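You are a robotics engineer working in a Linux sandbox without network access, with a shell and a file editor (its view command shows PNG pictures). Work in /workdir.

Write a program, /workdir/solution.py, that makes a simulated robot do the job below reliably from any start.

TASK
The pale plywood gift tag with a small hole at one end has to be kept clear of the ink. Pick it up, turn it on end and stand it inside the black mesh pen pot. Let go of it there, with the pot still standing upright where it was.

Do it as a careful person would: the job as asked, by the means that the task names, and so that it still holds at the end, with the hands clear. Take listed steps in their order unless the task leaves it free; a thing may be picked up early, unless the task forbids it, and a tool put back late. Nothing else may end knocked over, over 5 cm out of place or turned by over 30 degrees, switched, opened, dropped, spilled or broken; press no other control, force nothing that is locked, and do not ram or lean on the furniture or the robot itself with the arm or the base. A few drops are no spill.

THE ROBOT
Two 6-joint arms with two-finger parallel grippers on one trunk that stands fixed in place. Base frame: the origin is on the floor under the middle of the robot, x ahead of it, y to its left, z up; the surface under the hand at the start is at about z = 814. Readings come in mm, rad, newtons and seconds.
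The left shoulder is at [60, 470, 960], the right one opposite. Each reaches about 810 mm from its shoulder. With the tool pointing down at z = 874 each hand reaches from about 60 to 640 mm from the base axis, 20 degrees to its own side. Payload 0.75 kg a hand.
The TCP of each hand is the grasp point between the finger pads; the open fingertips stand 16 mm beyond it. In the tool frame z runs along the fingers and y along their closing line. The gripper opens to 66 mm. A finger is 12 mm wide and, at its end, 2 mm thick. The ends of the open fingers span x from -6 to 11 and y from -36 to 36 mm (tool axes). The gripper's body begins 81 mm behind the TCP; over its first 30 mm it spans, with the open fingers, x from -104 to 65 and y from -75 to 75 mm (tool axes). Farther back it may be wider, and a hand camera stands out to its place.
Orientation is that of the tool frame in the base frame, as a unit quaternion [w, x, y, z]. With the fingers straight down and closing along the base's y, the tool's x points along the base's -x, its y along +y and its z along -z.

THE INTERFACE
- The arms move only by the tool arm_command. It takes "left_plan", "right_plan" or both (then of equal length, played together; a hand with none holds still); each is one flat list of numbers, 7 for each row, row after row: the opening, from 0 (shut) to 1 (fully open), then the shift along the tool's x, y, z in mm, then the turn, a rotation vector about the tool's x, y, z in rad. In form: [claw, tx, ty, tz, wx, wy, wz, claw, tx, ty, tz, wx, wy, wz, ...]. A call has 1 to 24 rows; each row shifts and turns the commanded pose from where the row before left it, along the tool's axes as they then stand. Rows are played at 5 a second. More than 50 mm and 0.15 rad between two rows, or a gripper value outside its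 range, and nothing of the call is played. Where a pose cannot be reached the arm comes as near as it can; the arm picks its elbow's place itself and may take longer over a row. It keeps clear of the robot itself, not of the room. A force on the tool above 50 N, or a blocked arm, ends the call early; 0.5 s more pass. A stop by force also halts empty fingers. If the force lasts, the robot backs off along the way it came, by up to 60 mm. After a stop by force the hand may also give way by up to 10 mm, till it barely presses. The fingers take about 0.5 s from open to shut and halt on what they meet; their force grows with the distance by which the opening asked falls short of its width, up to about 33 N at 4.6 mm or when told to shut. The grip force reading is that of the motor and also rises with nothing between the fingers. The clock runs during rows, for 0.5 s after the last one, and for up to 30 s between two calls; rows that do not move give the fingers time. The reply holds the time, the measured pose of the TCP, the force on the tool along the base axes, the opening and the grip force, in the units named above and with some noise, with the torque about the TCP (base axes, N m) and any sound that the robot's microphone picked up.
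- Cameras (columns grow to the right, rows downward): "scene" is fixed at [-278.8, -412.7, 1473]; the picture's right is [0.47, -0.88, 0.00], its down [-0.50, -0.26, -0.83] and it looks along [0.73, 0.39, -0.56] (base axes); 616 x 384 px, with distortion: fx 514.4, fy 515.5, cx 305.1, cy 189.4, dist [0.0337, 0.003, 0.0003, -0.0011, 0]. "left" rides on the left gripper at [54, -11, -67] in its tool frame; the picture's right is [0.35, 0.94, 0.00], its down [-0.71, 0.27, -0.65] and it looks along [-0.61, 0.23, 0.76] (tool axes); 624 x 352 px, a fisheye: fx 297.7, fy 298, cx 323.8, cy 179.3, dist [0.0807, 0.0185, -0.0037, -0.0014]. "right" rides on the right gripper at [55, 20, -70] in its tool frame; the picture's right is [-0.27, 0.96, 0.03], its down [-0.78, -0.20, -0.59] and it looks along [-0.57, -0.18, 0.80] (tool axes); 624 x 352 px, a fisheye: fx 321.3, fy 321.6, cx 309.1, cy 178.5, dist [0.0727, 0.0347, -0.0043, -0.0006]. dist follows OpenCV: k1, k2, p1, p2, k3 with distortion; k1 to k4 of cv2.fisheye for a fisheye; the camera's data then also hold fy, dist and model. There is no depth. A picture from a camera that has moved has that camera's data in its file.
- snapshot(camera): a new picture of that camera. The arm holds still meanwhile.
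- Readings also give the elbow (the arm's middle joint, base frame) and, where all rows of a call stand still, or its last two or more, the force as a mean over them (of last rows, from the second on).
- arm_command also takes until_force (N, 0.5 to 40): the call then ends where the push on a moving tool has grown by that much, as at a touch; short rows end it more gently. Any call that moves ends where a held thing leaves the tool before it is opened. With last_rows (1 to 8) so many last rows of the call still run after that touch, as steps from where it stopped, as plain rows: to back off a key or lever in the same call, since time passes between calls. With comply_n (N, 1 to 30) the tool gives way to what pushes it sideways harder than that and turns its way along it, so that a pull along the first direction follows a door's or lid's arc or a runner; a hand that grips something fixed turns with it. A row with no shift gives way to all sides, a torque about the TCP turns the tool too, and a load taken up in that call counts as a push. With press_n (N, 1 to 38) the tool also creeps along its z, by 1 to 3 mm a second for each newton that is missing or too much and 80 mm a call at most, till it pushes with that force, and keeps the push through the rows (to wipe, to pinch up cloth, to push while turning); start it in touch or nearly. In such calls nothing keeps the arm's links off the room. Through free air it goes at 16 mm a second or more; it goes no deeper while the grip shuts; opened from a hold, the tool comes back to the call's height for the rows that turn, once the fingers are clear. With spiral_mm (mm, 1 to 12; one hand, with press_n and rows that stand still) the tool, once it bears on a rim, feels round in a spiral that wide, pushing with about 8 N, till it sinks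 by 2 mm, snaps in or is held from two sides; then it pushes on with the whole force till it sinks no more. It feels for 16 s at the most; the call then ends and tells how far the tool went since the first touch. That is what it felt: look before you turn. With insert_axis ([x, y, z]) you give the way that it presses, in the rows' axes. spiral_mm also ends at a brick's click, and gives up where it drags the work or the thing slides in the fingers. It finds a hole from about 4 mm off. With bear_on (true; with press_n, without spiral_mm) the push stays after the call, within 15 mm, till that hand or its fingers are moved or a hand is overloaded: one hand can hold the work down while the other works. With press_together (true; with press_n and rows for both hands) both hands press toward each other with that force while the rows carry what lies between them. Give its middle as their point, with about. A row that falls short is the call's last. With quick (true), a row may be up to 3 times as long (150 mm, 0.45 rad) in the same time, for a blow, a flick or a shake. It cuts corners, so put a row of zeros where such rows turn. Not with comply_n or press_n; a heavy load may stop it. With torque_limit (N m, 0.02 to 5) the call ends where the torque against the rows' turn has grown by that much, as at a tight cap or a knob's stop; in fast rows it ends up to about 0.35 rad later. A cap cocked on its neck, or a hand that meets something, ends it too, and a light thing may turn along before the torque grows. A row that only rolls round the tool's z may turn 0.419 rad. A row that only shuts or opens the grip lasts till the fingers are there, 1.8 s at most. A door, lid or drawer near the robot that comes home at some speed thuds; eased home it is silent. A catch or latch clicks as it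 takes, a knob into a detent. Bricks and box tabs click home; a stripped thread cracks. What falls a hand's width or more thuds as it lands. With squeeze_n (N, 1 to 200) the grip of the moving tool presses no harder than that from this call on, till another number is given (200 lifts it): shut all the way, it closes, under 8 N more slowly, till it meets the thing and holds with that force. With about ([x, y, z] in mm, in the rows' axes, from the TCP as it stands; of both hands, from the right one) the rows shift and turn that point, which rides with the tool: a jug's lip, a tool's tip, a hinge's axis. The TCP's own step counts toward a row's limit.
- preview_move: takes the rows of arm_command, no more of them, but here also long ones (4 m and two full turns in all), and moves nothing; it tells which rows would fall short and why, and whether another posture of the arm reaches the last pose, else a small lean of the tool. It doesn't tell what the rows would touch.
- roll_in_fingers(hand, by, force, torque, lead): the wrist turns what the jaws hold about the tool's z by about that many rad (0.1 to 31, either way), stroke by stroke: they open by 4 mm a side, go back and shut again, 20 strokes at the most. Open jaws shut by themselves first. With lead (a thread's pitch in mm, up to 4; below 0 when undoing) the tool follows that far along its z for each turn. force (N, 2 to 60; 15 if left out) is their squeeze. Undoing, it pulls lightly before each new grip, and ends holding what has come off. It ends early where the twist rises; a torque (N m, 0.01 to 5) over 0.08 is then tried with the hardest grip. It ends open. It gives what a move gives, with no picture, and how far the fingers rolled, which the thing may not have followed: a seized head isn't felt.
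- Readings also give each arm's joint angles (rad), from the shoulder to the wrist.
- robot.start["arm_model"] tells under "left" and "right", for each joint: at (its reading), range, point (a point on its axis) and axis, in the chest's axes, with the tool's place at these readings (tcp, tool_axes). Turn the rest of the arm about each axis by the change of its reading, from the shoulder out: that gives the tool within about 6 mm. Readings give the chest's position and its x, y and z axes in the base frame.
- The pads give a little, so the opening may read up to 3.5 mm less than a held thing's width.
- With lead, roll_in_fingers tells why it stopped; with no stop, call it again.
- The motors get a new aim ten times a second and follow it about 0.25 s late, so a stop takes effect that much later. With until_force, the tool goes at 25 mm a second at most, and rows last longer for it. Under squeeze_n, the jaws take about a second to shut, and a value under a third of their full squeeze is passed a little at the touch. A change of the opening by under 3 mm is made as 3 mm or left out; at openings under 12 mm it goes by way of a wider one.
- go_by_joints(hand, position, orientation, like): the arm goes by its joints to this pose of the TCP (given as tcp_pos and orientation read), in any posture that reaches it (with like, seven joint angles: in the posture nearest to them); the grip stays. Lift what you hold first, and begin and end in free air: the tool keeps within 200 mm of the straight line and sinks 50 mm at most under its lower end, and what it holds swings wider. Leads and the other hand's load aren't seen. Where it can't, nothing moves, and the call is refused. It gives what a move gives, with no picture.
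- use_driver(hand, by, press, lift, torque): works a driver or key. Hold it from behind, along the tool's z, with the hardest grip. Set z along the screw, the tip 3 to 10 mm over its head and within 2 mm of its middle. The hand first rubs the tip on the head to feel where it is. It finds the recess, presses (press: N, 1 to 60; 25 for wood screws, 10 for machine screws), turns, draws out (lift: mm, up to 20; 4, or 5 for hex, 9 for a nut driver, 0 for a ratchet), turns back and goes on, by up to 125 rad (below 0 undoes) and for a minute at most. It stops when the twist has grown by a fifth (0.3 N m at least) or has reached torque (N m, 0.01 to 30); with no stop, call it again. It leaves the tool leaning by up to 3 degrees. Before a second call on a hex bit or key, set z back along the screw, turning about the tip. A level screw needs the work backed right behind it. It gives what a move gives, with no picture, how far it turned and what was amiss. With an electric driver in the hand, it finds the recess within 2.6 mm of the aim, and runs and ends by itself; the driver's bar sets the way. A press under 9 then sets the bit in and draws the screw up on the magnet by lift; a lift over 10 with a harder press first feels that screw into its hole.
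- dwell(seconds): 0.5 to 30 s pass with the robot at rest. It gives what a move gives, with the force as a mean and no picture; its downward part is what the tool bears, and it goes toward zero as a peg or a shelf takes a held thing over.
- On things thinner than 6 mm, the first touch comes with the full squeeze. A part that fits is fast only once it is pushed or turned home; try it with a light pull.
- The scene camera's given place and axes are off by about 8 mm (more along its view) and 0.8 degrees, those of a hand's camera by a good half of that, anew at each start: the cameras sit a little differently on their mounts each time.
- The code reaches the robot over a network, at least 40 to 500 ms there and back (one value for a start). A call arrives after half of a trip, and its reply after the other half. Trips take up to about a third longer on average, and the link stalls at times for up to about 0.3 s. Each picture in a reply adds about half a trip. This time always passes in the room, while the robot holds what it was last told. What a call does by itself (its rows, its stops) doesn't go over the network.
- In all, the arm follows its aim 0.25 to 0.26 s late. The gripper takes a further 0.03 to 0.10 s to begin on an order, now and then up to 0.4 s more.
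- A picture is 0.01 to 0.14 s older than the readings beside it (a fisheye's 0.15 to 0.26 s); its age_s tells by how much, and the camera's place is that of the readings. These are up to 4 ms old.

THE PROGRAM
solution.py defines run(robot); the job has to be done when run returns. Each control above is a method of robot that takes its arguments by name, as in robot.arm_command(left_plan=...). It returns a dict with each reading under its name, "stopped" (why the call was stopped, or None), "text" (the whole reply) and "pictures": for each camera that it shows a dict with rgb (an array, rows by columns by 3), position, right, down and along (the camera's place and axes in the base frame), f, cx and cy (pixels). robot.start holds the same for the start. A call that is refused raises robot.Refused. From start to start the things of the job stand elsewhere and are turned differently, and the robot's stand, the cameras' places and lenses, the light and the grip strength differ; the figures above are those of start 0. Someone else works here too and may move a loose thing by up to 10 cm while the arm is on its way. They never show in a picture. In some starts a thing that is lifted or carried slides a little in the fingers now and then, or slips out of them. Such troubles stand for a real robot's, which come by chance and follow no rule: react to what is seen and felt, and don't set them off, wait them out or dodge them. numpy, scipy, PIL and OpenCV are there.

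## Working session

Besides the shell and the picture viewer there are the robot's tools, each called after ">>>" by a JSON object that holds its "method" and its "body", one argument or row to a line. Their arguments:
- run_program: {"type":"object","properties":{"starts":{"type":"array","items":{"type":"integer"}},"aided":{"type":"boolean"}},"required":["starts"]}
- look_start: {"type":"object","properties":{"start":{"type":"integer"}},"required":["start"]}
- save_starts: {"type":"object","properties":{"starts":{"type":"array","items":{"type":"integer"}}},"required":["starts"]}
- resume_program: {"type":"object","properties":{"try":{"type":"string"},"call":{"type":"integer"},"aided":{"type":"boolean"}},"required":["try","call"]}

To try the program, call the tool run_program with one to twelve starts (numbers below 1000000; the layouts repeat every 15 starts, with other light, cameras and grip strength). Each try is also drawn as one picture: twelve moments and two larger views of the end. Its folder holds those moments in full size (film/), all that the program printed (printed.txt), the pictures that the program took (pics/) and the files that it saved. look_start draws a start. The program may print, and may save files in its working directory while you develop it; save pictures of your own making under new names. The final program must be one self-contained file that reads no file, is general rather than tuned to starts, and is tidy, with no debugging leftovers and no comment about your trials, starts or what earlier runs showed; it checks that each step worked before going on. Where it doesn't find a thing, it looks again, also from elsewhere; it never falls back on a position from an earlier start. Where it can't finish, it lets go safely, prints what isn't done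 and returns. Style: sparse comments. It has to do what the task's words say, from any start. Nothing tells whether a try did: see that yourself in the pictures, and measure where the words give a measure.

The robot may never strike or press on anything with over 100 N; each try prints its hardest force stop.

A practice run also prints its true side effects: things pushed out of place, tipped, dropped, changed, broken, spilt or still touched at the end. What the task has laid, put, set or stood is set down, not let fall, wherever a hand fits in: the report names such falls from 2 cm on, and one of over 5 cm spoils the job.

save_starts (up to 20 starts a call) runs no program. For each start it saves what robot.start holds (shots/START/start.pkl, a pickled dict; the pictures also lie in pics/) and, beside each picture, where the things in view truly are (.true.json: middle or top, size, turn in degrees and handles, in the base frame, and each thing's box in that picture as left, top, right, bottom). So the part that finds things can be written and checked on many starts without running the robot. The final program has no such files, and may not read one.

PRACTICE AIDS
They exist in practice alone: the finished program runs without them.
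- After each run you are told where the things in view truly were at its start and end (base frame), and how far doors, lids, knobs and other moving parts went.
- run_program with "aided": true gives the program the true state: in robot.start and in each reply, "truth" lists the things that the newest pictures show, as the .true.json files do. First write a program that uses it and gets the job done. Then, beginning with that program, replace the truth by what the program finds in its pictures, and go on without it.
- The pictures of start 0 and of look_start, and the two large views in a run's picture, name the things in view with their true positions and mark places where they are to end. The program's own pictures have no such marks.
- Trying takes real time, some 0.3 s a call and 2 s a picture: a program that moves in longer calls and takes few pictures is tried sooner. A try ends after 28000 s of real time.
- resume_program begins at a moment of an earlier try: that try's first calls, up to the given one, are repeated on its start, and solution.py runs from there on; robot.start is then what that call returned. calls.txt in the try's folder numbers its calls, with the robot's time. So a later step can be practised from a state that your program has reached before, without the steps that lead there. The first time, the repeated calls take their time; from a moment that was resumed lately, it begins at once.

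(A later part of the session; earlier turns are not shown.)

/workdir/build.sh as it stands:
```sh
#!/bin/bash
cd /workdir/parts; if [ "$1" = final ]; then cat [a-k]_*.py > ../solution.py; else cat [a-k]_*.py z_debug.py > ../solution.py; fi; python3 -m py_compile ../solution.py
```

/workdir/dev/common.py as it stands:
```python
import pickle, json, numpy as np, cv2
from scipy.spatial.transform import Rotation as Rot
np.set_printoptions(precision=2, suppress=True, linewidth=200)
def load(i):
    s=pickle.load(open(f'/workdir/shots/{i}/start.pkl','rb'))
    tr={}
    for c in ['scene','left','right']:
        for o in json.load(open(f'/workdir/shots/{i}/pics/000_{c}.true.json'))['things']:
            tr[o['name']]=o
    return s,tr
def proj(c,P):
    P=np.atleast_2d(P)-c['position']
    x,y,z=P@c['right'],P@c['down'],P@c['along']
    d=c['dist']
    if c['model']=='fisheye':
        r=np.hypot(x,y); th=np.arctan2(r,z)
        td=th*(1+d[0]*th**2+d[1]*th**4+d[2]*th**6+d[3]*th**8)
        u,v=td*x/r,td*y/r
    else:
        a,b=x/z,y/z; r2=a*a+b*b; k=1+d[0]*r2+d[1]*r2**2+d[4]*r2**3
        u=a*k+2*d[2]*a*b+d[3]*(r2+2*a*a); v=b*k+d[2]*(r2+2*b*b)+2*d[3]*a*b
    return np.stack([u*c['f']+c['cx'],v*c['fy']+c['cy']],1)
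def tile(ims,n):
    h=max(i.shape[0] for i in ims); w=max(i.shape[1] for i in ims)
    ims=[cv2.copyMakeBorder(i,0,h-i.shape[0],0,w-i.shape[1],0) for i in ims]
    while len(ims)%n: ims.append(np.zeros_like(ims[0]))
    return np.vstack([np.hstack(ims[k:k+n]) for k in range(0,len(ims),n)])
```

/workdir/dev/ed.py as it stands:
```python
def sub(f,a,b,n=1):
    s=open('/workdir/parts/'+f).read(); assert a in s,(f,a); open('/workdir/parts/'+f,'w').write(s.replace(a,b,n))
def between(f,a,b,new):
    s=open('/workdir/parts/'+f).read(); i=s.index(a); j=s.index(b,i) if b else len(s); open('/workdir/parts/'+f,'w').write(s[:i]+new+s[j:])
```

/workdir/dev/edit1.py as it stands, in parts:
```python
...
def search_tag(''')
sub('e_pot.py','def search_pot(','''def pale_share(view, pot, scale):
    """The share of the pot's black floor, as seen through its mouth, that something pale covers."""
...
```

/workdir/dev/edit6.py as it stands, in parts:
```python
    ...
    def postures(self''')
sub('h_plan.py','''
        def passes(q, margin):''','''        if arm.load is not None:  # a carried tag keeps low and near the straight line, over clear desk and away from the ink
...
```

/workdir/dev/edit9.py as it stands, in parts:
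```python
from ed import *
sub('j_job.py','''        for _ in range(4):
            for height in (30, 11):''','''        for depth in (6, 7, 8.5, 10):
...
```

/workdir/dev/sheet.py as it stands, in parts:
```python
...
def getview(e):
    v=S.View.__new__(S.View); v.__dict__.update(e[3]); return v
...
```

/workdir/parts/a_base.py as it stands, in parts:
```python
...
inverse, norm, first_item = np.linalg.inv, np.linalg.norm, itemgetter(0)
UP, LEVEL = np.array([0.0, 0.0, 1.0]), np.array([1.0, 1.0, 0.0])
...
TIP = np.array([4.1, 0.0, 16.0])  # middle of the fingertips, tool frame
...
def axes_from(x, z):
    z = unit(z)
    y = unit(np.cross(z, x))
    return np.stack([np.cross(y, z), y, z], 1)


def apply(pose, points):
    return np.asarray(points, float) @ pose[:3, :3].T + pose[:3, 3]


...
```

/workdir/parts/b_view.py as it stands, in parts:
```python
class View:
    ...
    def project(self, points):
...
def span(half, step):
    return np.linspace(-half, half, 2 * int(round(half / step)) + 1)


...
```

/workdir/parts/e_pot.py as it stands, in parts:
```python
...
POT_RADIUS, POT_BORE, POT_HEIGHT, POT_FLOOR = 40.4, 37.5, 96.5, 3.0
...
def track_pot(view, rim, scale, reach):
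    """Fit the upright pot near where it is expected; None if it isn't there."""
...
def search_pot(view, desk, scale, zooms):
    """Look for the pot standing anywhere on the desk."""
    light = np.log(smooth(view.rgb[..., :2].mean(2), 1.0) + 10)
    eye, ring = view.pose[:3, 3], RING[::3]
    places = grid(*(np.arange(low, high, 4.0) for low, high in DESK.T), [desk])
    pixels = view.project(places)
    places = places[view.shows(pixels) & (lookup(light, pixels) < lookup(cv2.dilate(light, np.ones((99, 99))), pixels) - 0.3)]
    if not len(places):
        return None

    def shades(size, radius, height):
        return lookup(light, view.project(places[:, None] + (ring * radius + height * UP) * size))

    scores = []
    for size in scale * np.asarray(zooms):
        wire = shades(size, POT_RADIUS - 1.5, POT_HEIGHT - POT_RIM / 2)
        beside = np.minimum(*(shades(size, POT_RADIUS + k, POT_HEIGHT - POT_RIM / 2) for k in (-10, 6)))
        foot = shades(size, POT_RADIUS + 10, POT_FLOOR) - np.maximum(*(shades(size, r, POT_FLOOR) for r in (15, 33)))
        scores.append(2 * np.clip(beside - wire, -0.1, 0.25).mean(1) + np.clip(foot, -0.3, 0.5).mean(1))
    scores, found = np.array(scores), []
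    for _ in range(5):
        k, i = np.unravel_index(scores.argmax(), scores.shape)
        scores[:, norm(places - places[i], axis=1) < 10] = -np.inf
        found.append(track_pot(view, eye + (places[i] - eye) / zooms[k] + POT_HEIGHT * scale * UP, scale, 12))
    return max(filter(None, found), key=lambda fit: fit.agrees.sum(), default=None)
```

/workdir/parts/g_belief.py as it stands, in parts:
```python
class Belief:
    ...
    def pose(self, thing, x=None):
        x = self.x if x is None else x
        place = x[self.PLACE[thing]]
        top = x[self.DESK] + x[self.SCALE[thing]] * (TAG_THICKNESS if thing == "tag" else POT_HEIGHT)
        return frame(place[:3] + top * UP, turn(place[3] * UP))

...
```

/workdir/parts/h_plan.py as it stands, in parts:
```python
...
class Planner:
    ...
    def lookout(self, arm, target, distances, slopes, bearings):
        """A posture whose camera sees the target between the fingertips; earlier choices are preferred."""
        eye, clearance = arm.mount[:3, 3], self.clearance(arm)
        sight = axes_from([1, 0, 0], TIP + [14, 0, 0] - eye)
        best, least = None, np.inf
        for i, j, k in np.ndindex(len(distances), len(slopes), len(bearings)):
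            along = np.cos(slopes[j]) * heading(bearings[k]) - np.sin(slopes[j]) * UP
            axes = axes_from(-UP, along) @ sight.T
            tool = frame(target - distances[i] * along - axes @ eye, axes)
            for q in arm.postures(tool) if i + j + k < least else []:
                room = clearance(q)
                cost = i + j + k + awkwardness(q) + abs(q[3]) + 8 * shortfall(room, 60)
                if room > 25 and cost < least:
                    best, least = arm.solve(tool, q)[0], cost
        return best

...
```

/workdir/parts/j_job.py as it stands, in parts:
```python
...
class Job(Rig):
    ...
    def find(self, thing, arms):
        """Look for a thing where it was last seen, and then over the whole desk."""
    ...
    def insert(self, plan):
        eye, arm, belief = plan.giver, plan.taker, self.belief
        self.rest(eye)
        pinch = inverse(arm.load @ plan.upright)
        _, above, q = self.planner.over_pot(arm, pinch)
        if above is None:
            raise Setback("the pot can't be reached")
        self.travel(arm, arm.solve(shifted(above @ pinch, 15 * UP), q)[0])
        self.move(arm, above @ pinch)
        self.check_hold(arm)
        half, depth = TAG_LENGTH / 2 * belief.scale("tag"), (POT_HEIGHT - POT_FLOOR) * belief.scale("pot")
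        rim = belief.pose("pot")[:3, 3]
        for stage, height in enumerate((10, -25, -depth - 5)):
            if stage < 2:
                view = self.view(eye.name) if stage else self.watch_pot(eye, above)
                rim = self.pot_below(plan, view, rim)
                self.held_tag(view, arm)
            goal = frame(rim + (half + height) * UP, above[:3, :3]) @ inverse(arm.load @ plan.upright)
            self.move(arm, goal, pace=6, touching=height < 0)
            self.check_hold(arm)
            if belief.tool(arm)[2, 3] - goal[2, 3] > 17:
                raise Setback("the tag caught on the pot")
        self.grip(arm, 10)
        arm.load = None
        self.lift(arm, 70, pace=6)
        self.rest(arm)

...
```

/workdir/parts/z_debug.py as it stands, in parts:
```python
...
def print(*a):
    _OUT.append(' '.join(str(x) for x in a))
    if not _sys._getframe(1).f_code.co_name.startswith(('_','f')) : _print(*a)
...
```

View /workdir/pics/sheet.png

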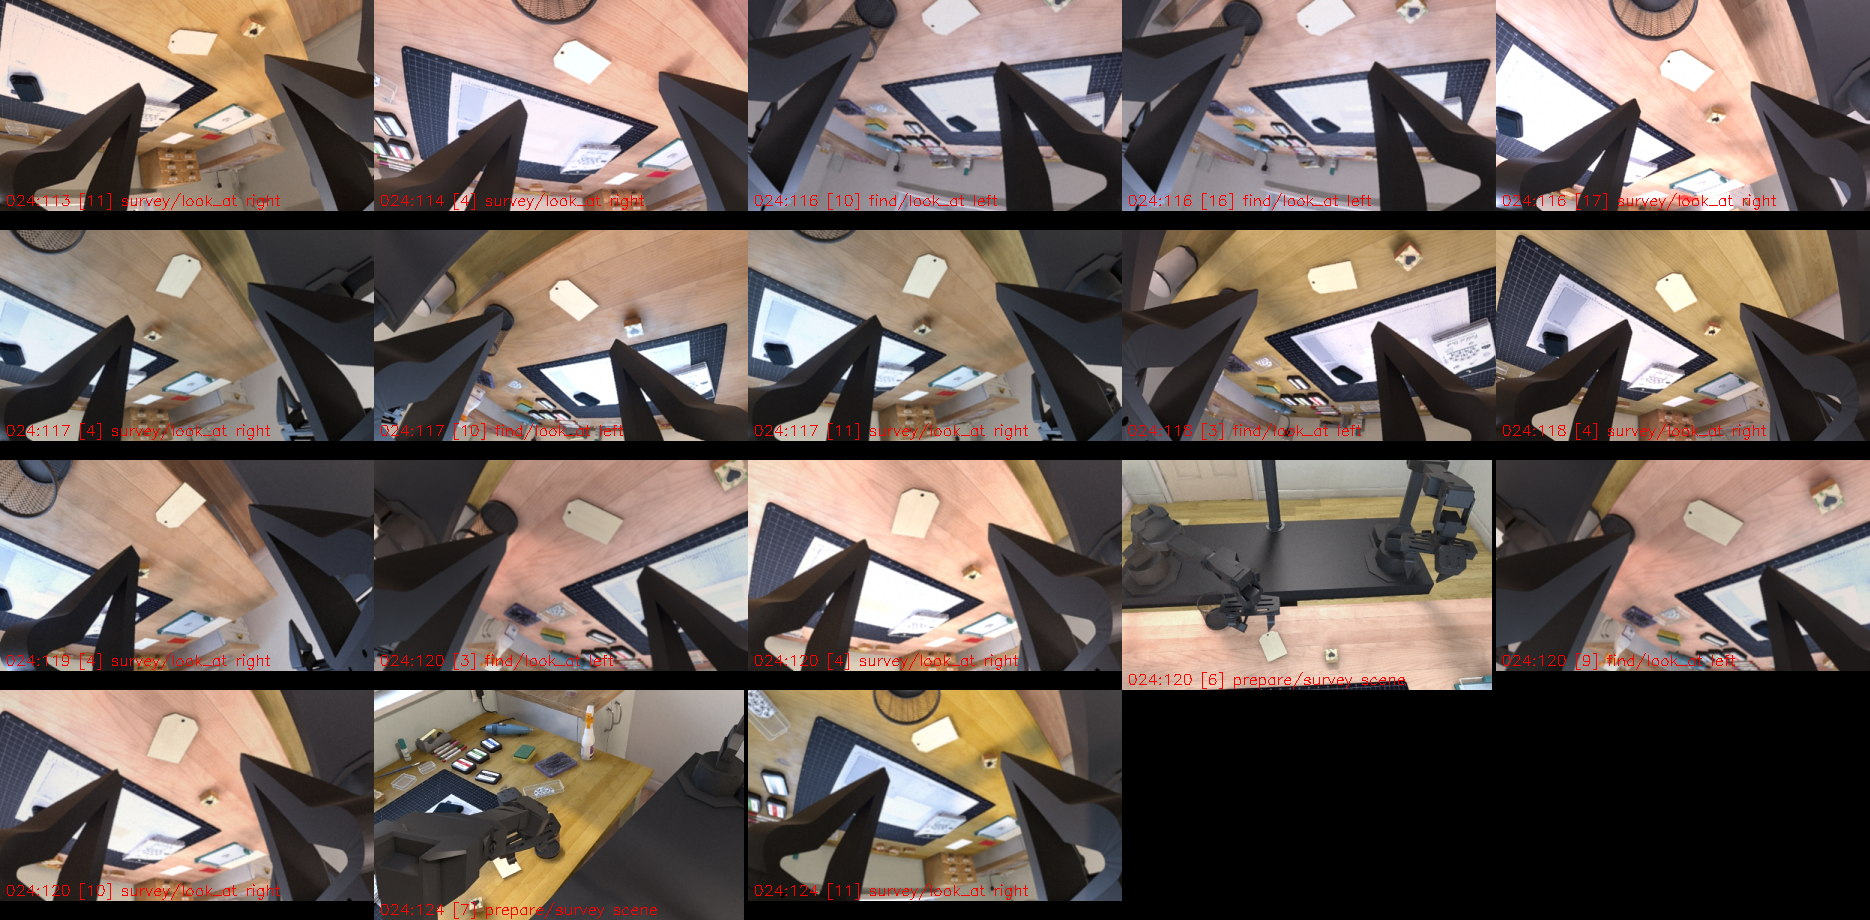

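```bash
cd /workdir/dev && cat > t_pot.py <<'E'
from sheet import *
import copy,time
rows=[]; t0=time.time()
def st(f): 
    a=f.agrees.reshape(3,-1).mean(1); return np.r_[a,a.sum(),f.visible.reshape(3,-1).mean(1)]
ds=sorted(glob.glob('/workdir/runs/024*')+glob.glob('/workdir/runs/019*')+glob.glob('/workdir/runs/023*'))
for d in ds[int(sys.argv[1])::2]:
    L=pickle.load(open(d+'/log.pkl','rb'))
    x=L[5][4]; sc=x[33]; rim=x[28:31]+[0,0,x[34]+sc*S.POT_HEIGHT]
    for i,e in enumerate(L):
        if i<2: continue
        if not any(w in e[0] for w in ('look_at','survey','insert')): continue
        v=getview(e)
        f=S.track_pot(v,rim,sc,20)
        if f: rows.append((d[-12:],i,e[0],e[1],'track',S.norm(f.pose[:3,3]-rim),st(f)))
        for mask in (0,1):
            if mask:
                if f is None: continue
                v.hidden=v.hidden.copy(); P=v.project(np.r_[rim+S.RING*50,rim+S.RING*50-[0,0,100]]); cv2.fillConvexPoly(v.hidden,cv2.convexHull(P.astype(np.int32)),1)
            g=S.search_pot(v,x[34],sc,np.array([.9,.95,1,1.05,1.1]))
            if g: rows.append((d[-12:],i,e[0],e[1],'search%d'%mask,S.norm(g.pose[:3,3]-rim),st(g)))
pickle.dump(rows,open(f'/tmp/pot{sys.argv[1]}.pkl','wb')); print(len(rows),time.time()-t0)
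E
(OMP_NUM_THREADS=1 timeout 570 python3 t_pot.py 0 &  OMP_NUM_THREADS=1 timeout 570 python3 t_pot.py 1; wait); cat > t_pot2.py <<'E'
from common import *
R=sum([pickle.load(open(f'/tmp/pot{k}.pkl','rb')) for k in (0,1)],[])
for kind in ('track','search0'):
  for cam in ('scene','hand'):
    A=np.array([r[6] for r in R if r[4]==kind and r[5]<60 and (r[3]=='scene')==(cam=='scene')]); print(kind,cam,len(A)); print(np.percentile(A,[0,3,10,25,50],axis=0))
for r in R:
    if r[5]>=60: print(r)
E
python3 t_pot2.py
```

```text
231 135.3883671760559
409 241.78275299072266
track scene 20
[[0.33 0.35 0.69 1.38 1.   1.   1.  ]
 [0.49 0.56 0.78 1.84 1.   1.   1.  ]
 [0.6  0.71 0.87 2.19 1.   1.   1.  ]
 [0.65 0.78 0.88 2.33 1.   1.   1.  ]
 [0.68 0.9  0.92 2.49 1.   1.   1.  ]]
track hand 267
[[0.33 0.17 0.31 1.42 0.33 0.31 0.33]
 [0.5  0.48 0.38 1.56 0.56 0.54 0.42]
 [0.56 0.56 0.49 1.88 0.64 0.66 0.62]
 [0.69 0.69 0.76 2.12 1.   1.   1.  ]
 [0.77 0.81 0.88 2.4  1.   1.   1.  ]]
search0 scene 19
[[0.6  0.71 0.88 2.19 1.   1.   1.  ]
 [0.6  0.71 0.88 2.19 1.   1.   1.  ]
 [0.6  0.74 0.88 2.22 1.   1.   1.  ]
 [0.65 0.79 0.9  2.35 1.   1.   1.  ]
 [0.69 0.9  0.92 2.5  1.   1.   1.  ]]
search0 hand 261
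[[0.33 0.17 0.35 1.46 0.33 0.31 0.42]
 [0.5  0.43 0.41 1.53 0.56 0.54 0.46]
 [0.58 0.56 0.56 1.88 0.67 0.69 0.65]
 [0.69 0.69 0.79 2.23 1.   1.   1.  ]
 [0.77 0.83 0.9  2.44 1.   1.   1.  ]]
('019_start105', 2, 'survey/look_at', 'right', 'search1', np.float64(566.8476365266986), array([0.44, 0.29, 0.65, 1.38, 1.  , 1.  , 1.  ]))
('019_start105', 3, 'find/look_at', 'left', 'search0', np.float64(433.05435345352237), array([0.5 , 0.5 , 0.33, 1.33, 1.  , 1.  , 1.  ]))
('019_start105', 4, 'survey/look_at', 'right', 'search0', np.float64(603.5076298477882), array([0.46, 0.27, 0.6 , 1.33, 1.  , 1.  , 1.  ]))
('019_start105', 8, 'survey/look_at', 'right', 'search1', np.float64(602.2593335764948), array([0.54, 0.54, 0.38, 1.46, 1.  , 1.  , 1.  ]))
('019_start107', 3, 'find/look_at', 'left', 'search1', np.float64(310.9494071709226), array([0.52, 0.25, 0.67, 1.44, 0.85, 0.9 , 1.  ]))
('019_start107', 13, 'watch_pot/look_at', 'left', 'search1', np.float64(234.1269098491297), array([0.48, 0.67, 0.35, 1.5 , 1.  , 1.  , 1.  ]))
('019_start107', 14, 'attempt/insert', 'left', 'search1', np.float64(232.9170037122433), array([0.5 , 0.65, 0.38, 1.52, 1.  , 1.  , 1.  ]))
('019_start109', 16, 'find/look_at', 'left', 'search1', np.float64(318.5748262703492), array([0.54, 0.62, 0.48, 1.65, 1.  , 1.  , 1.  ]))
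('019_start109', 24, 'survey/look_at', 'right', 'search1', np.float64(588.4745432898278), array([0.31, 0.46, 0.54, 1.31, 1.  , 1.  , 1.  ]))
('019_start109', 35, 'find/look_at', 'left', 'search0', np.float64(326.1194672237811), array([0.54, 0.44, 0.46, 1.44, 1.  , 1.  , 1.  ]))
('019_start109', 49, 'find/look_at', 'right', 'search0', np.float64(486.9415823154733), array([0.35, 0.42, 0.58, 1.35, 1.  , 1.  , 1.  ]))
('019_start109', 51, 'find/look_at', 'right', 'search0', np.float64(388.97662049186226), array([0.38, 0.46, 0.54, 1.38, 1.  , 1.  , 1.  ]))
('019_start109', 55, 'find/look_at', 'right', 'search1', np.float64(396.15532394763255), array([0.48, 0.58, 0.31, 1.38, 1.  , 1.  , 1.  ]))
('019_start109', 66, 'find/look_at', 'right', 'search0', np.float64(481.47075504989647), array([0.42, 0.44, 0.5 , 1.35, 1.  , 1.  , 1.  ]))
('019_start109', 72, 'find/look_at', 'right', 'search1', np.float64(488.14238249864485), array([0.42, 0.4 , 0.6 , 1.42, 1.  , 1.  , 1.  ]))
('019_start109', 74, 'find/look_at', 'right', 'search1', np.float64(465.3386449128185), array([0.35, 0.6 , 0.48, 1.44, 1.  , 1.  , 1.  ]))
('019_start109', 85, 'find/look_at', 'right', 'search0', np.float64(384.44055203857226), array([0.5 , 0.33, 0.54, 1.38, 1.  , 1.  , 1.  ]))
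('019_start109', 98, 'find/look_at', 'right', 'search1', np.float64(303.38839800512665), array([0.52, 0.46, 0.35, 1.33, 1.  , 1.  , 1.  ]))
('019_start109', 100, 'find/look_at', 'right', 'search0', np.float64(490.573625748241), array([0.48, 0.52, 0.46, 1.46, 1.  , 1.  , 1.  ]))
('019_start109', 101, 'find/look_at', 'left', 'search0', np.float64(371.71944386355506), array([0.62, 0.6 , 0.31, 1.54, 1.  , 1.  , 1.  ]))
('019_start109', 117, 'find/look_at', 'right', 'search0', np.float64(486.45281298315507), array([0.42, 0.5 , 0.48, 1.4 , 1.  , 1.  , 1.  ]))
('019_start109', 123, 'find/look_at', 'right', 'search1', np.float64(482.22366399785705), array([0.5 , 0.25, 0.62, 1.38, 1.  , 1.  , 1.  ]))
('019_start109', 125, 'find/look_at', 'right', 'search1', np.float64(542.2285427421444), array([0.44, 0.5 , 0.38, 1.31, 1.  , 1.  , 1.  ]))
('019_start109', 132, 'find/look_at', 'right', 'search1', np.float64(272.9442218997761), array([0.31, 0.56, 0.52, 1.4 , 1.  , 1.  , 1.  ]))
('019_start109', 133, 'find/look_at', 'left', 'search0', np.float64(349.60499024944886), array([0.42, 0.17, 0.77, 1.35, 1.  , 1.  , 1.  ]))
('019_start109', 136, 'find/look_at', 'right', 'search0', np.float64(404.04209991192334), array([0.56, 0.33, 0.42, 1.31, 1.  , 1.  , 1.  ]))
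('019_start109', 142, 'find/look_at', 'right', 'search1', np.float64(463.0886009472669), array([0.4 , 0.56, 0.48, 1.44, 1.  , 1.  , 1.  ]))
('019_start111', 7, 'prepare/survey', 'scene', 'search1', np.float64(314.7196978404317), array([0.48, 0.44, 0.52, 1.44, 1.  , 1.  , 1.  ]))
('/023_start20', 3, 'find/look_at', 'left', 'search1', np.float64(296.59002994701837), array([0.31, 0.62, 0.4 , 1.33, 1.  , 1.  , 0.96]))
('/023_start20', 4, 'survey/look_at', 'right', 'search0', np.float64(533.2912922888105), array([0.35, 0.44, 0.52, 1.31, 0.83, 0.9 , 1.  ]))
('/023_start20', 6, 'tag_in_pot/look_at', 'right', 'search1', np.float64(343.4946574436463), array([0.42, 0.33, 0.58, 1.33, 1.  , 1.  , 1.  ]))
('/023_start22', 3, 'find/look_at', 'left', 'search0', np.float64(399.31110857942355), array([0.33, 0.38, 0.6 , 1.31, 1.  , 1.  , 1.  ]))
('/023_start24', 2, 'survey/look_at', 'right', 'search1', np.float64(453.3648973796202), array([0.42, 0.46, 0.44, 1.31, 1.  , 1.  , 1.  ]))
('/023_start26', 3, 'find/look_at', 'left', 'search1', np.float64(452.6731381188814), array([0.46, 0.42, 0.56, 1.44, 1.  , 1.  , 1.  ]))
('/023_start26', 5, 'tag_in_pot/look_at', 'left', 'search1', np.float64(736.4016997809855), array([0.31, 0.33, 0.88, 1.52, 0.83, 1.  , 1.  ]))
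('024_start113', 2, 'survey/look_at', 'right', 'search1', np.float64(406.8766924397125), array([0.33, 0.56, 0.46, 1.35, 1.  , 1.  , 1.  ]))
('024_start113', 9, 'survey/look_at', 'right', 'search1', np.float64(422.1012665783652), array([0.33, 0.6 , 0.44, 1.38, 1.  , 1.  , 1.  ]))
('024_start115', 15, 'tag_in_pot/look_at', 'left', 'search1', np.float64(466.75662568133043), array([0.5 , 0.25, 0.65, 1.4 , 1.  , 1.  , 1.  ]))
('024_start117', 3, 'find/look_at', 'left', 'search1', np.float64(453.970139596182), array([0.5 , 0.46, 0.52, 1.48, 1.  , 1.  , 1.  ]))
('024_start117', 8, 'find/look_at', 'left', 'search1', np.float64(526.2730152264685), array([0.38, 0.48, 0.52, 1.38, 1.  , 1.  , 1.  ]))
('024_start117', 9, 'survey/look_at', 'right', 'search1', np.float64(508.1405412004568), array([0.48, 0.35, 0.54, 1.38, 1.  , 1.  , 1.  ]))
('024_start117', 10, 'find/look_at', 'left', 'search0', np.float64(389.277481647033), array([0.42, 0.25, 0.73, 1.4 , 1.  , 1.  , 1.  ]))
('024_start119', 3, 'find/look_at', 'left', 'search1', np.float64(164.7958568979672), array([0.67, 0.38, 0.44, 1.48, 1.  , 1.  , 1.  ]))
('024_start119', 15, 'tag_in_pot/look_at', 'left', 'search1', np.float64(472.83806465547025), array([0.48, 0.38, 0.58, 1.44, 1.  , 1.  , 1.  ]))
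('024_start121', 4, 'survey/look_at', 'right', 'search1', np.float64(389.88307530448094), array([0.4 , 0.4 , 0.56, 1.35, 1.  , 1.  , 1.  ]))
('024_start123', 13, 'watch_pot/look_at', 'left', 'search1', np.float64(276.4255262150999), array([0.48, 0.42, 0.42, 1.31, 1.  , 1.  , 1.  ]))
('024_start123', 14, 'attempt/insert', 'left', 'search1', np.float64(289.7582277490824), array([0.35, 0.31, 0.71, 1.38, 1.  , 1.  , 1.  ]))
('024_start123', 15, 'tag_in_pot/look_at', 'left', 'search1', np.float64(375.2367924574984), array([0.44, 0.77, 0.38, 1.58, 1.  , 1.  , 1.  ]))
('019_start106', 3, 'find/look_at', 'left', 'search1', np.float64(336.15567435407206), array([0.56, 0.65, 0.33, 1.54, 1.  , 1.  , 1.  ]))
('019_start106', 10, 'find/look_at', 'left', 'search1', np.float64(308.96672011313603), array([0.58, 0.69, 0.38, 1.65, 1.  , 1.  , 0.94]))
('019_start106', 20, 'watch_pot/look_at', 'left', 'search1', np.float64(275.9770735582998), array([0.56, 0.52, 0.33, 1.42, 1.  , 1.  , 0.96]))
('019_start108', 3, 'find/look_at', 'left', 'search1', np.float64(531.5284350065623), array([0.62, 0.33, 0.65, 1.6 , 1.  , 1.  , 1.  ]))
('019_start108', 13, 'watch_pot/look_at', 'left', 'search0', np.float64(355.1077081705438), array([0.65, 0.52, 0.38, 1.54, 1.  , 1.  , 1.  ]))
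('019_start108', 13, 'watch_pot/look_at', 'left', 'search1', np.float64(355.1077081705438), array([0.65, 0.52, 0.38, 1.54, 1.  , 1.  , 1.  ]))
('019_start110', 4, 'survey/look_at', 'right', 'search0', np.float64(529.9807916298482), array([0.38, 0.46, 0.52, 1.35, 0.94, 0.9 , 1.  ]))
('019_start112', 22, 'watch_pot/look_at', 'left', 'search1', np.float64(612.3728099477771), array([0.52, 0.48, 0.44, 1.44, 1.  , 1.  , 1.  ]))
('019_start112', 23, 'attempt/insert', 'left', 'search1', np.float64(613.2382100766887), array([0.52, 0.48, 0.48, 1.48, 1.  , 1.  , 1.  ]))
('/023_start25', 2, 'survey/look_at', 'right', 'search1', np.float64(578.5567985347935), array([0.48, 0.4 , 0.67, 1.54, 1.  , 1.  , 1.  ]))
('/023_start25', 3, 'find/look_at', 'left', 'search1', np.float64(333.58315571908787), array([0.58, 0.5 , 0.35, 1.44, 1.  , 1.  , 1.  ]))
('/023_start27', 3, 'find/look_at', 'left', 'search1', np.float64(507.09409085964825), array([0.31, 0.42, 0.65, 1.38, 1.  , 1.  , 1.  ]))
('024_start114', 13, 'watch_pot/look_at', 'left', 'search1', np.float64(330.1918292989522), array([0.42, 0.6 , 0.35, 1.38, 1.  , 1.  , 1.  ]))
('024_start114', 14, 'attempt/insert', 'left', 'search1', np.float64(328.5952363775102), array([0.44, 0.58, 0.38, 1.4 , 1.  , 1.  , 1.  ]))
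('024_start114', 15, 'tag_in_pot/look_at', 'left', 'search1', np.float64(333.92559390253683), array([0.38, 0.69, 0.46, 1.52, 1.  , 1.  , 1.  ]))
('024_start116', 24, 'survey/look_at', 'right', 'search1', np.float64(430.54151947649865), array([0.35, 0.46, 0.54, 1.35, 1.  , 1.  , 1.  ]))
('024_start116', 25, 'find/look_at', 'left', 'search1', np.float64(438.0576410914085), array([0.38, 0.38, 0.56, 1.31, 1.  , 1.  , 1.  ]))
('024_start116', 40, 'watch_pot/look_at', 'left', 'search0', np.float64(412.29266660783793), array([0.71, 0.19, 0.58, 1.48, 1.  , 1.  , 1.  ]))
('024_start116', 41, 'attempt/insert', 'left', 'search0', np.float64(466.00102242907326), array([0.4 , 0.56, 0.42, 1.38, 1.  , 1.  , 1.  ]))
('024_start118', 2, 'survey/look_at', 'right', 'search1', np.float64(510.9046573146556), array([0.42, 0.31, 0.67, 1.4 , 1.  , 1.  , 1.  ]))
('024_start120', 7, 'find/look_at', 'left', 'search1', np.float64(617.3954377326826), array([0.38, 0.29, 0.65, 1.31, 0.9 , 1.  , 1.  ]))
('024_start122', 3, 'find/look_at', 'left', 'search1', np.float64(263.64954573503195), array([0.52, 0.4 , 0.54, 1.46, 1.  , 1.  , 1.  ]))
('024_start124', 7, 'prepare/survey', 'scene', 'search0', np.float64(485.0765045854376), array([0.48, 0.46, 0.4 , 1.33, 1.  , 1.  , 1.  ]))
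('024_start124', 15, 'survey/look_at', 'right', 'search1', np.float64(471.6406702541804), array([0.52, 0.17, 0.71, 1.4 , 1.  , 1.  , 1.  ]))
('024_start124', 17, 'survey/look_at', 'right', 'search1', np.float64(481.59764628539784), array([0.31, 0.5 , 0.54, 1.35, 1.  , 1.  , 1.  ]))
```

```bash
cd /workdir/dev && cat > t_pot3.py <<'E'
from common import *
R=sum([pickle.load(open(f'/tmp/pot{k}.pkl','rb')) for k in (0,1)],[])
q=lambda r: r[6][3]/r[6][4:].sum()
for w in ('prepare/survey','find/look_at','survey/look_at','watch_pot','attempt/insert','tag_in_pot'):
    A=[q(r) for r in R if r[4]=='search0' and r[5]<60 and w in r[2]]; print(w,len(A),np.percentile(A,[0,3,10,25,50]))
print(np.sort([q(r) for r in R if r[5]>60])[-8:])
E
python3 t_pot3.py; cat t_find.py; cat > edit10.py <<'E'
from ed import *
sub('e_pot.py','''        found.append(track_pot(view, eye + (places[i] - eye) / zooms[k] + POT_HEIGHT * scale * UP, scale, 12))
    return max(filter(None, found), key=lambda fit: fit.agrees.sum(), default=None)''','''        fit = track_pot(view, eye + (places[i] - eye) / zooms[k] + POT_HEIGHT * scale * UP, scale, 12)
        if fit and fit.agrees.sum() > 0.64 * fit.visible.sum():
            found.append(fit)
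    return max(found, key=lambda fit: fit.agrees.sum(), default=None)''')
sub('h_plan.py','''        sight = axes_from([1, 0, 0], TIP + [14, 0, 0] - eye)
''','''        aims = TIP + np.outer(span(24, 1), [1, 0, 0])
        _, down, ahead = apply(inverse(arm.mount), aims).T
        sight = axes_from([1, 0, 0], aims[np.abs(down / ahead + 0.2).argmin()] - eye)
''')
sub('h_plan.py','A posture whose camera sees the target between the fingertips; earlier choices are preferred.','A posture whose camera sees the target between the fingertips, well inside the picture; earlier choices are preferred.')
sub('j_job.py','''        if above is None:
            raise''','''        if above is None:
            self.find("pot", [eye])
            raise''')
E
python3 edit10.py; cd ..; ./build.sh
```

```text
prepare/survey 19 [0.73 0.73 0.74 0.78 0.83]
find/look_at 115 [0.59 0.61 0.81 0.86 0.92]
survey/look_at 69 [0.69 0.72 0.78 0.83 0.88]
watch_pot 17 [0.67 0.7  0.75 0.81 0.93]
attempt/insert 17 [0.62 0.62 0.64 0.66 0.72]
tag_in_pot 43 [0.66 0.69 0.7  0.75 0.78]
[0.51 0.51 0.52 0.53 0.53 0.54 0.55 0.56]
from common import *
import sys,time; sys.path.insert(0,'/workdir')
from solution import *
import builtins; print=builtins.print
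from multiprocessing import Pool
def one(i):
    s,tr=load(i); v=View(s['pictures']['scene']); t=tr['plywood gift tag']; p=tr['pen pot']
    Z=np.geomspace(.75,1.33,11); t0=time.time()
    f=search_tag(v,770,1.0,Z); t1=time.time(); g=search_pot(v,766,1.0,Z); t2=time.time()
    e=v.pose[:3,3]; sc=(t['size'][0]+t['size'][1]+p['size'][0]+p['size'][2])/328
    a=b=None; M=[]
    if f: a=np.r_[e+(f.pose[:3,3]-e)*sc-t['centre']-[0,0,2],(np.degrees(np.arctan2(f.pose[1,0],f.pose[0,0]))-t['yaw']+180)%360-180,f.agrees.mean(),t1-t0]
    if g: b=np.r_[e+(g.pose[:3,3]-e)*sc-[*p['centre'][:2],p['foot_top_z'][1]],g.agrees.reshape(3,-1).mean(1),t2-t1]
    for h in ('left','right'):
        A=Arm(h,s); v=View(s['pictures'][h]); v.pose=inverse(A.pose)@v.pose; m,q=calibrate_mount(v); M.append(np.r_[difference(m,v.pose)*[1,1,1,57,57,57],q])
    return a,b,M
R=Pool(2).map(one,range(100))
for k in (0,1):
    print('missed',[i for i,r in enumerate(R) if r[k] is None]); X=np.array([r[k] for r in R if r[k] is not None])
    print(np.median(X,0),X.std(0),X.min(0),X.max(0),sep='\n'); print([(i,r[k]) for i,r in enumerate(R) if r[k] is not None and norm(r[k][:4])>40])
M=np.array([m for r in R for m in r[2]]); print(M.std(0),abs(M).max(0),np.sort(M[:,6])[:10])
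```

```bash
cd /workdir/dev && OMP_NUM_THREADS=1 timeout 570 python3 t_find.py
```

```text
missed [18]
[-1.7 -1.6  1.5 -0.   1.   0.5]
[8.6 9.4 8.4 0.5 0.  0.5]
[-18.1 -32.6 -21.8  -1.2   0.8   0.4]
[19.5 18.6 19.8  1.2  1.   2.5]
[]
missed [11, 24, 40, 45, 86]
[-1.1  0.1  3.3  0.8  0.9  1.   1.3]
[8.4 9.3 8.5 0.1 0.1 0.1 0.5]
[-15.7 -30.9 -20.1   0.4   0.5   0.6   0.4]
[20.3 20.2 23.9  1.   1.   1.   2.3]
[]
[3.7 2.9 4.5 0.3 0.3 0.5 0.1] [13.5 11.2 13.8  1.4  1.   3.   1. ] [0.6 0.6 0.6 0.7 0.7 0.7 0.7 0.7 0.7 0.7]
```

```bash
cd /workdir/dev && OMP_NUM_THREADS=1 timeout 570 python3 fake.py 15 105 | cut -c1-150 | grep -v ' ok \[[2-9][0-9]' | tail -20
```

```text
90 of 90 slid 15 time 30
no first plan 5
```

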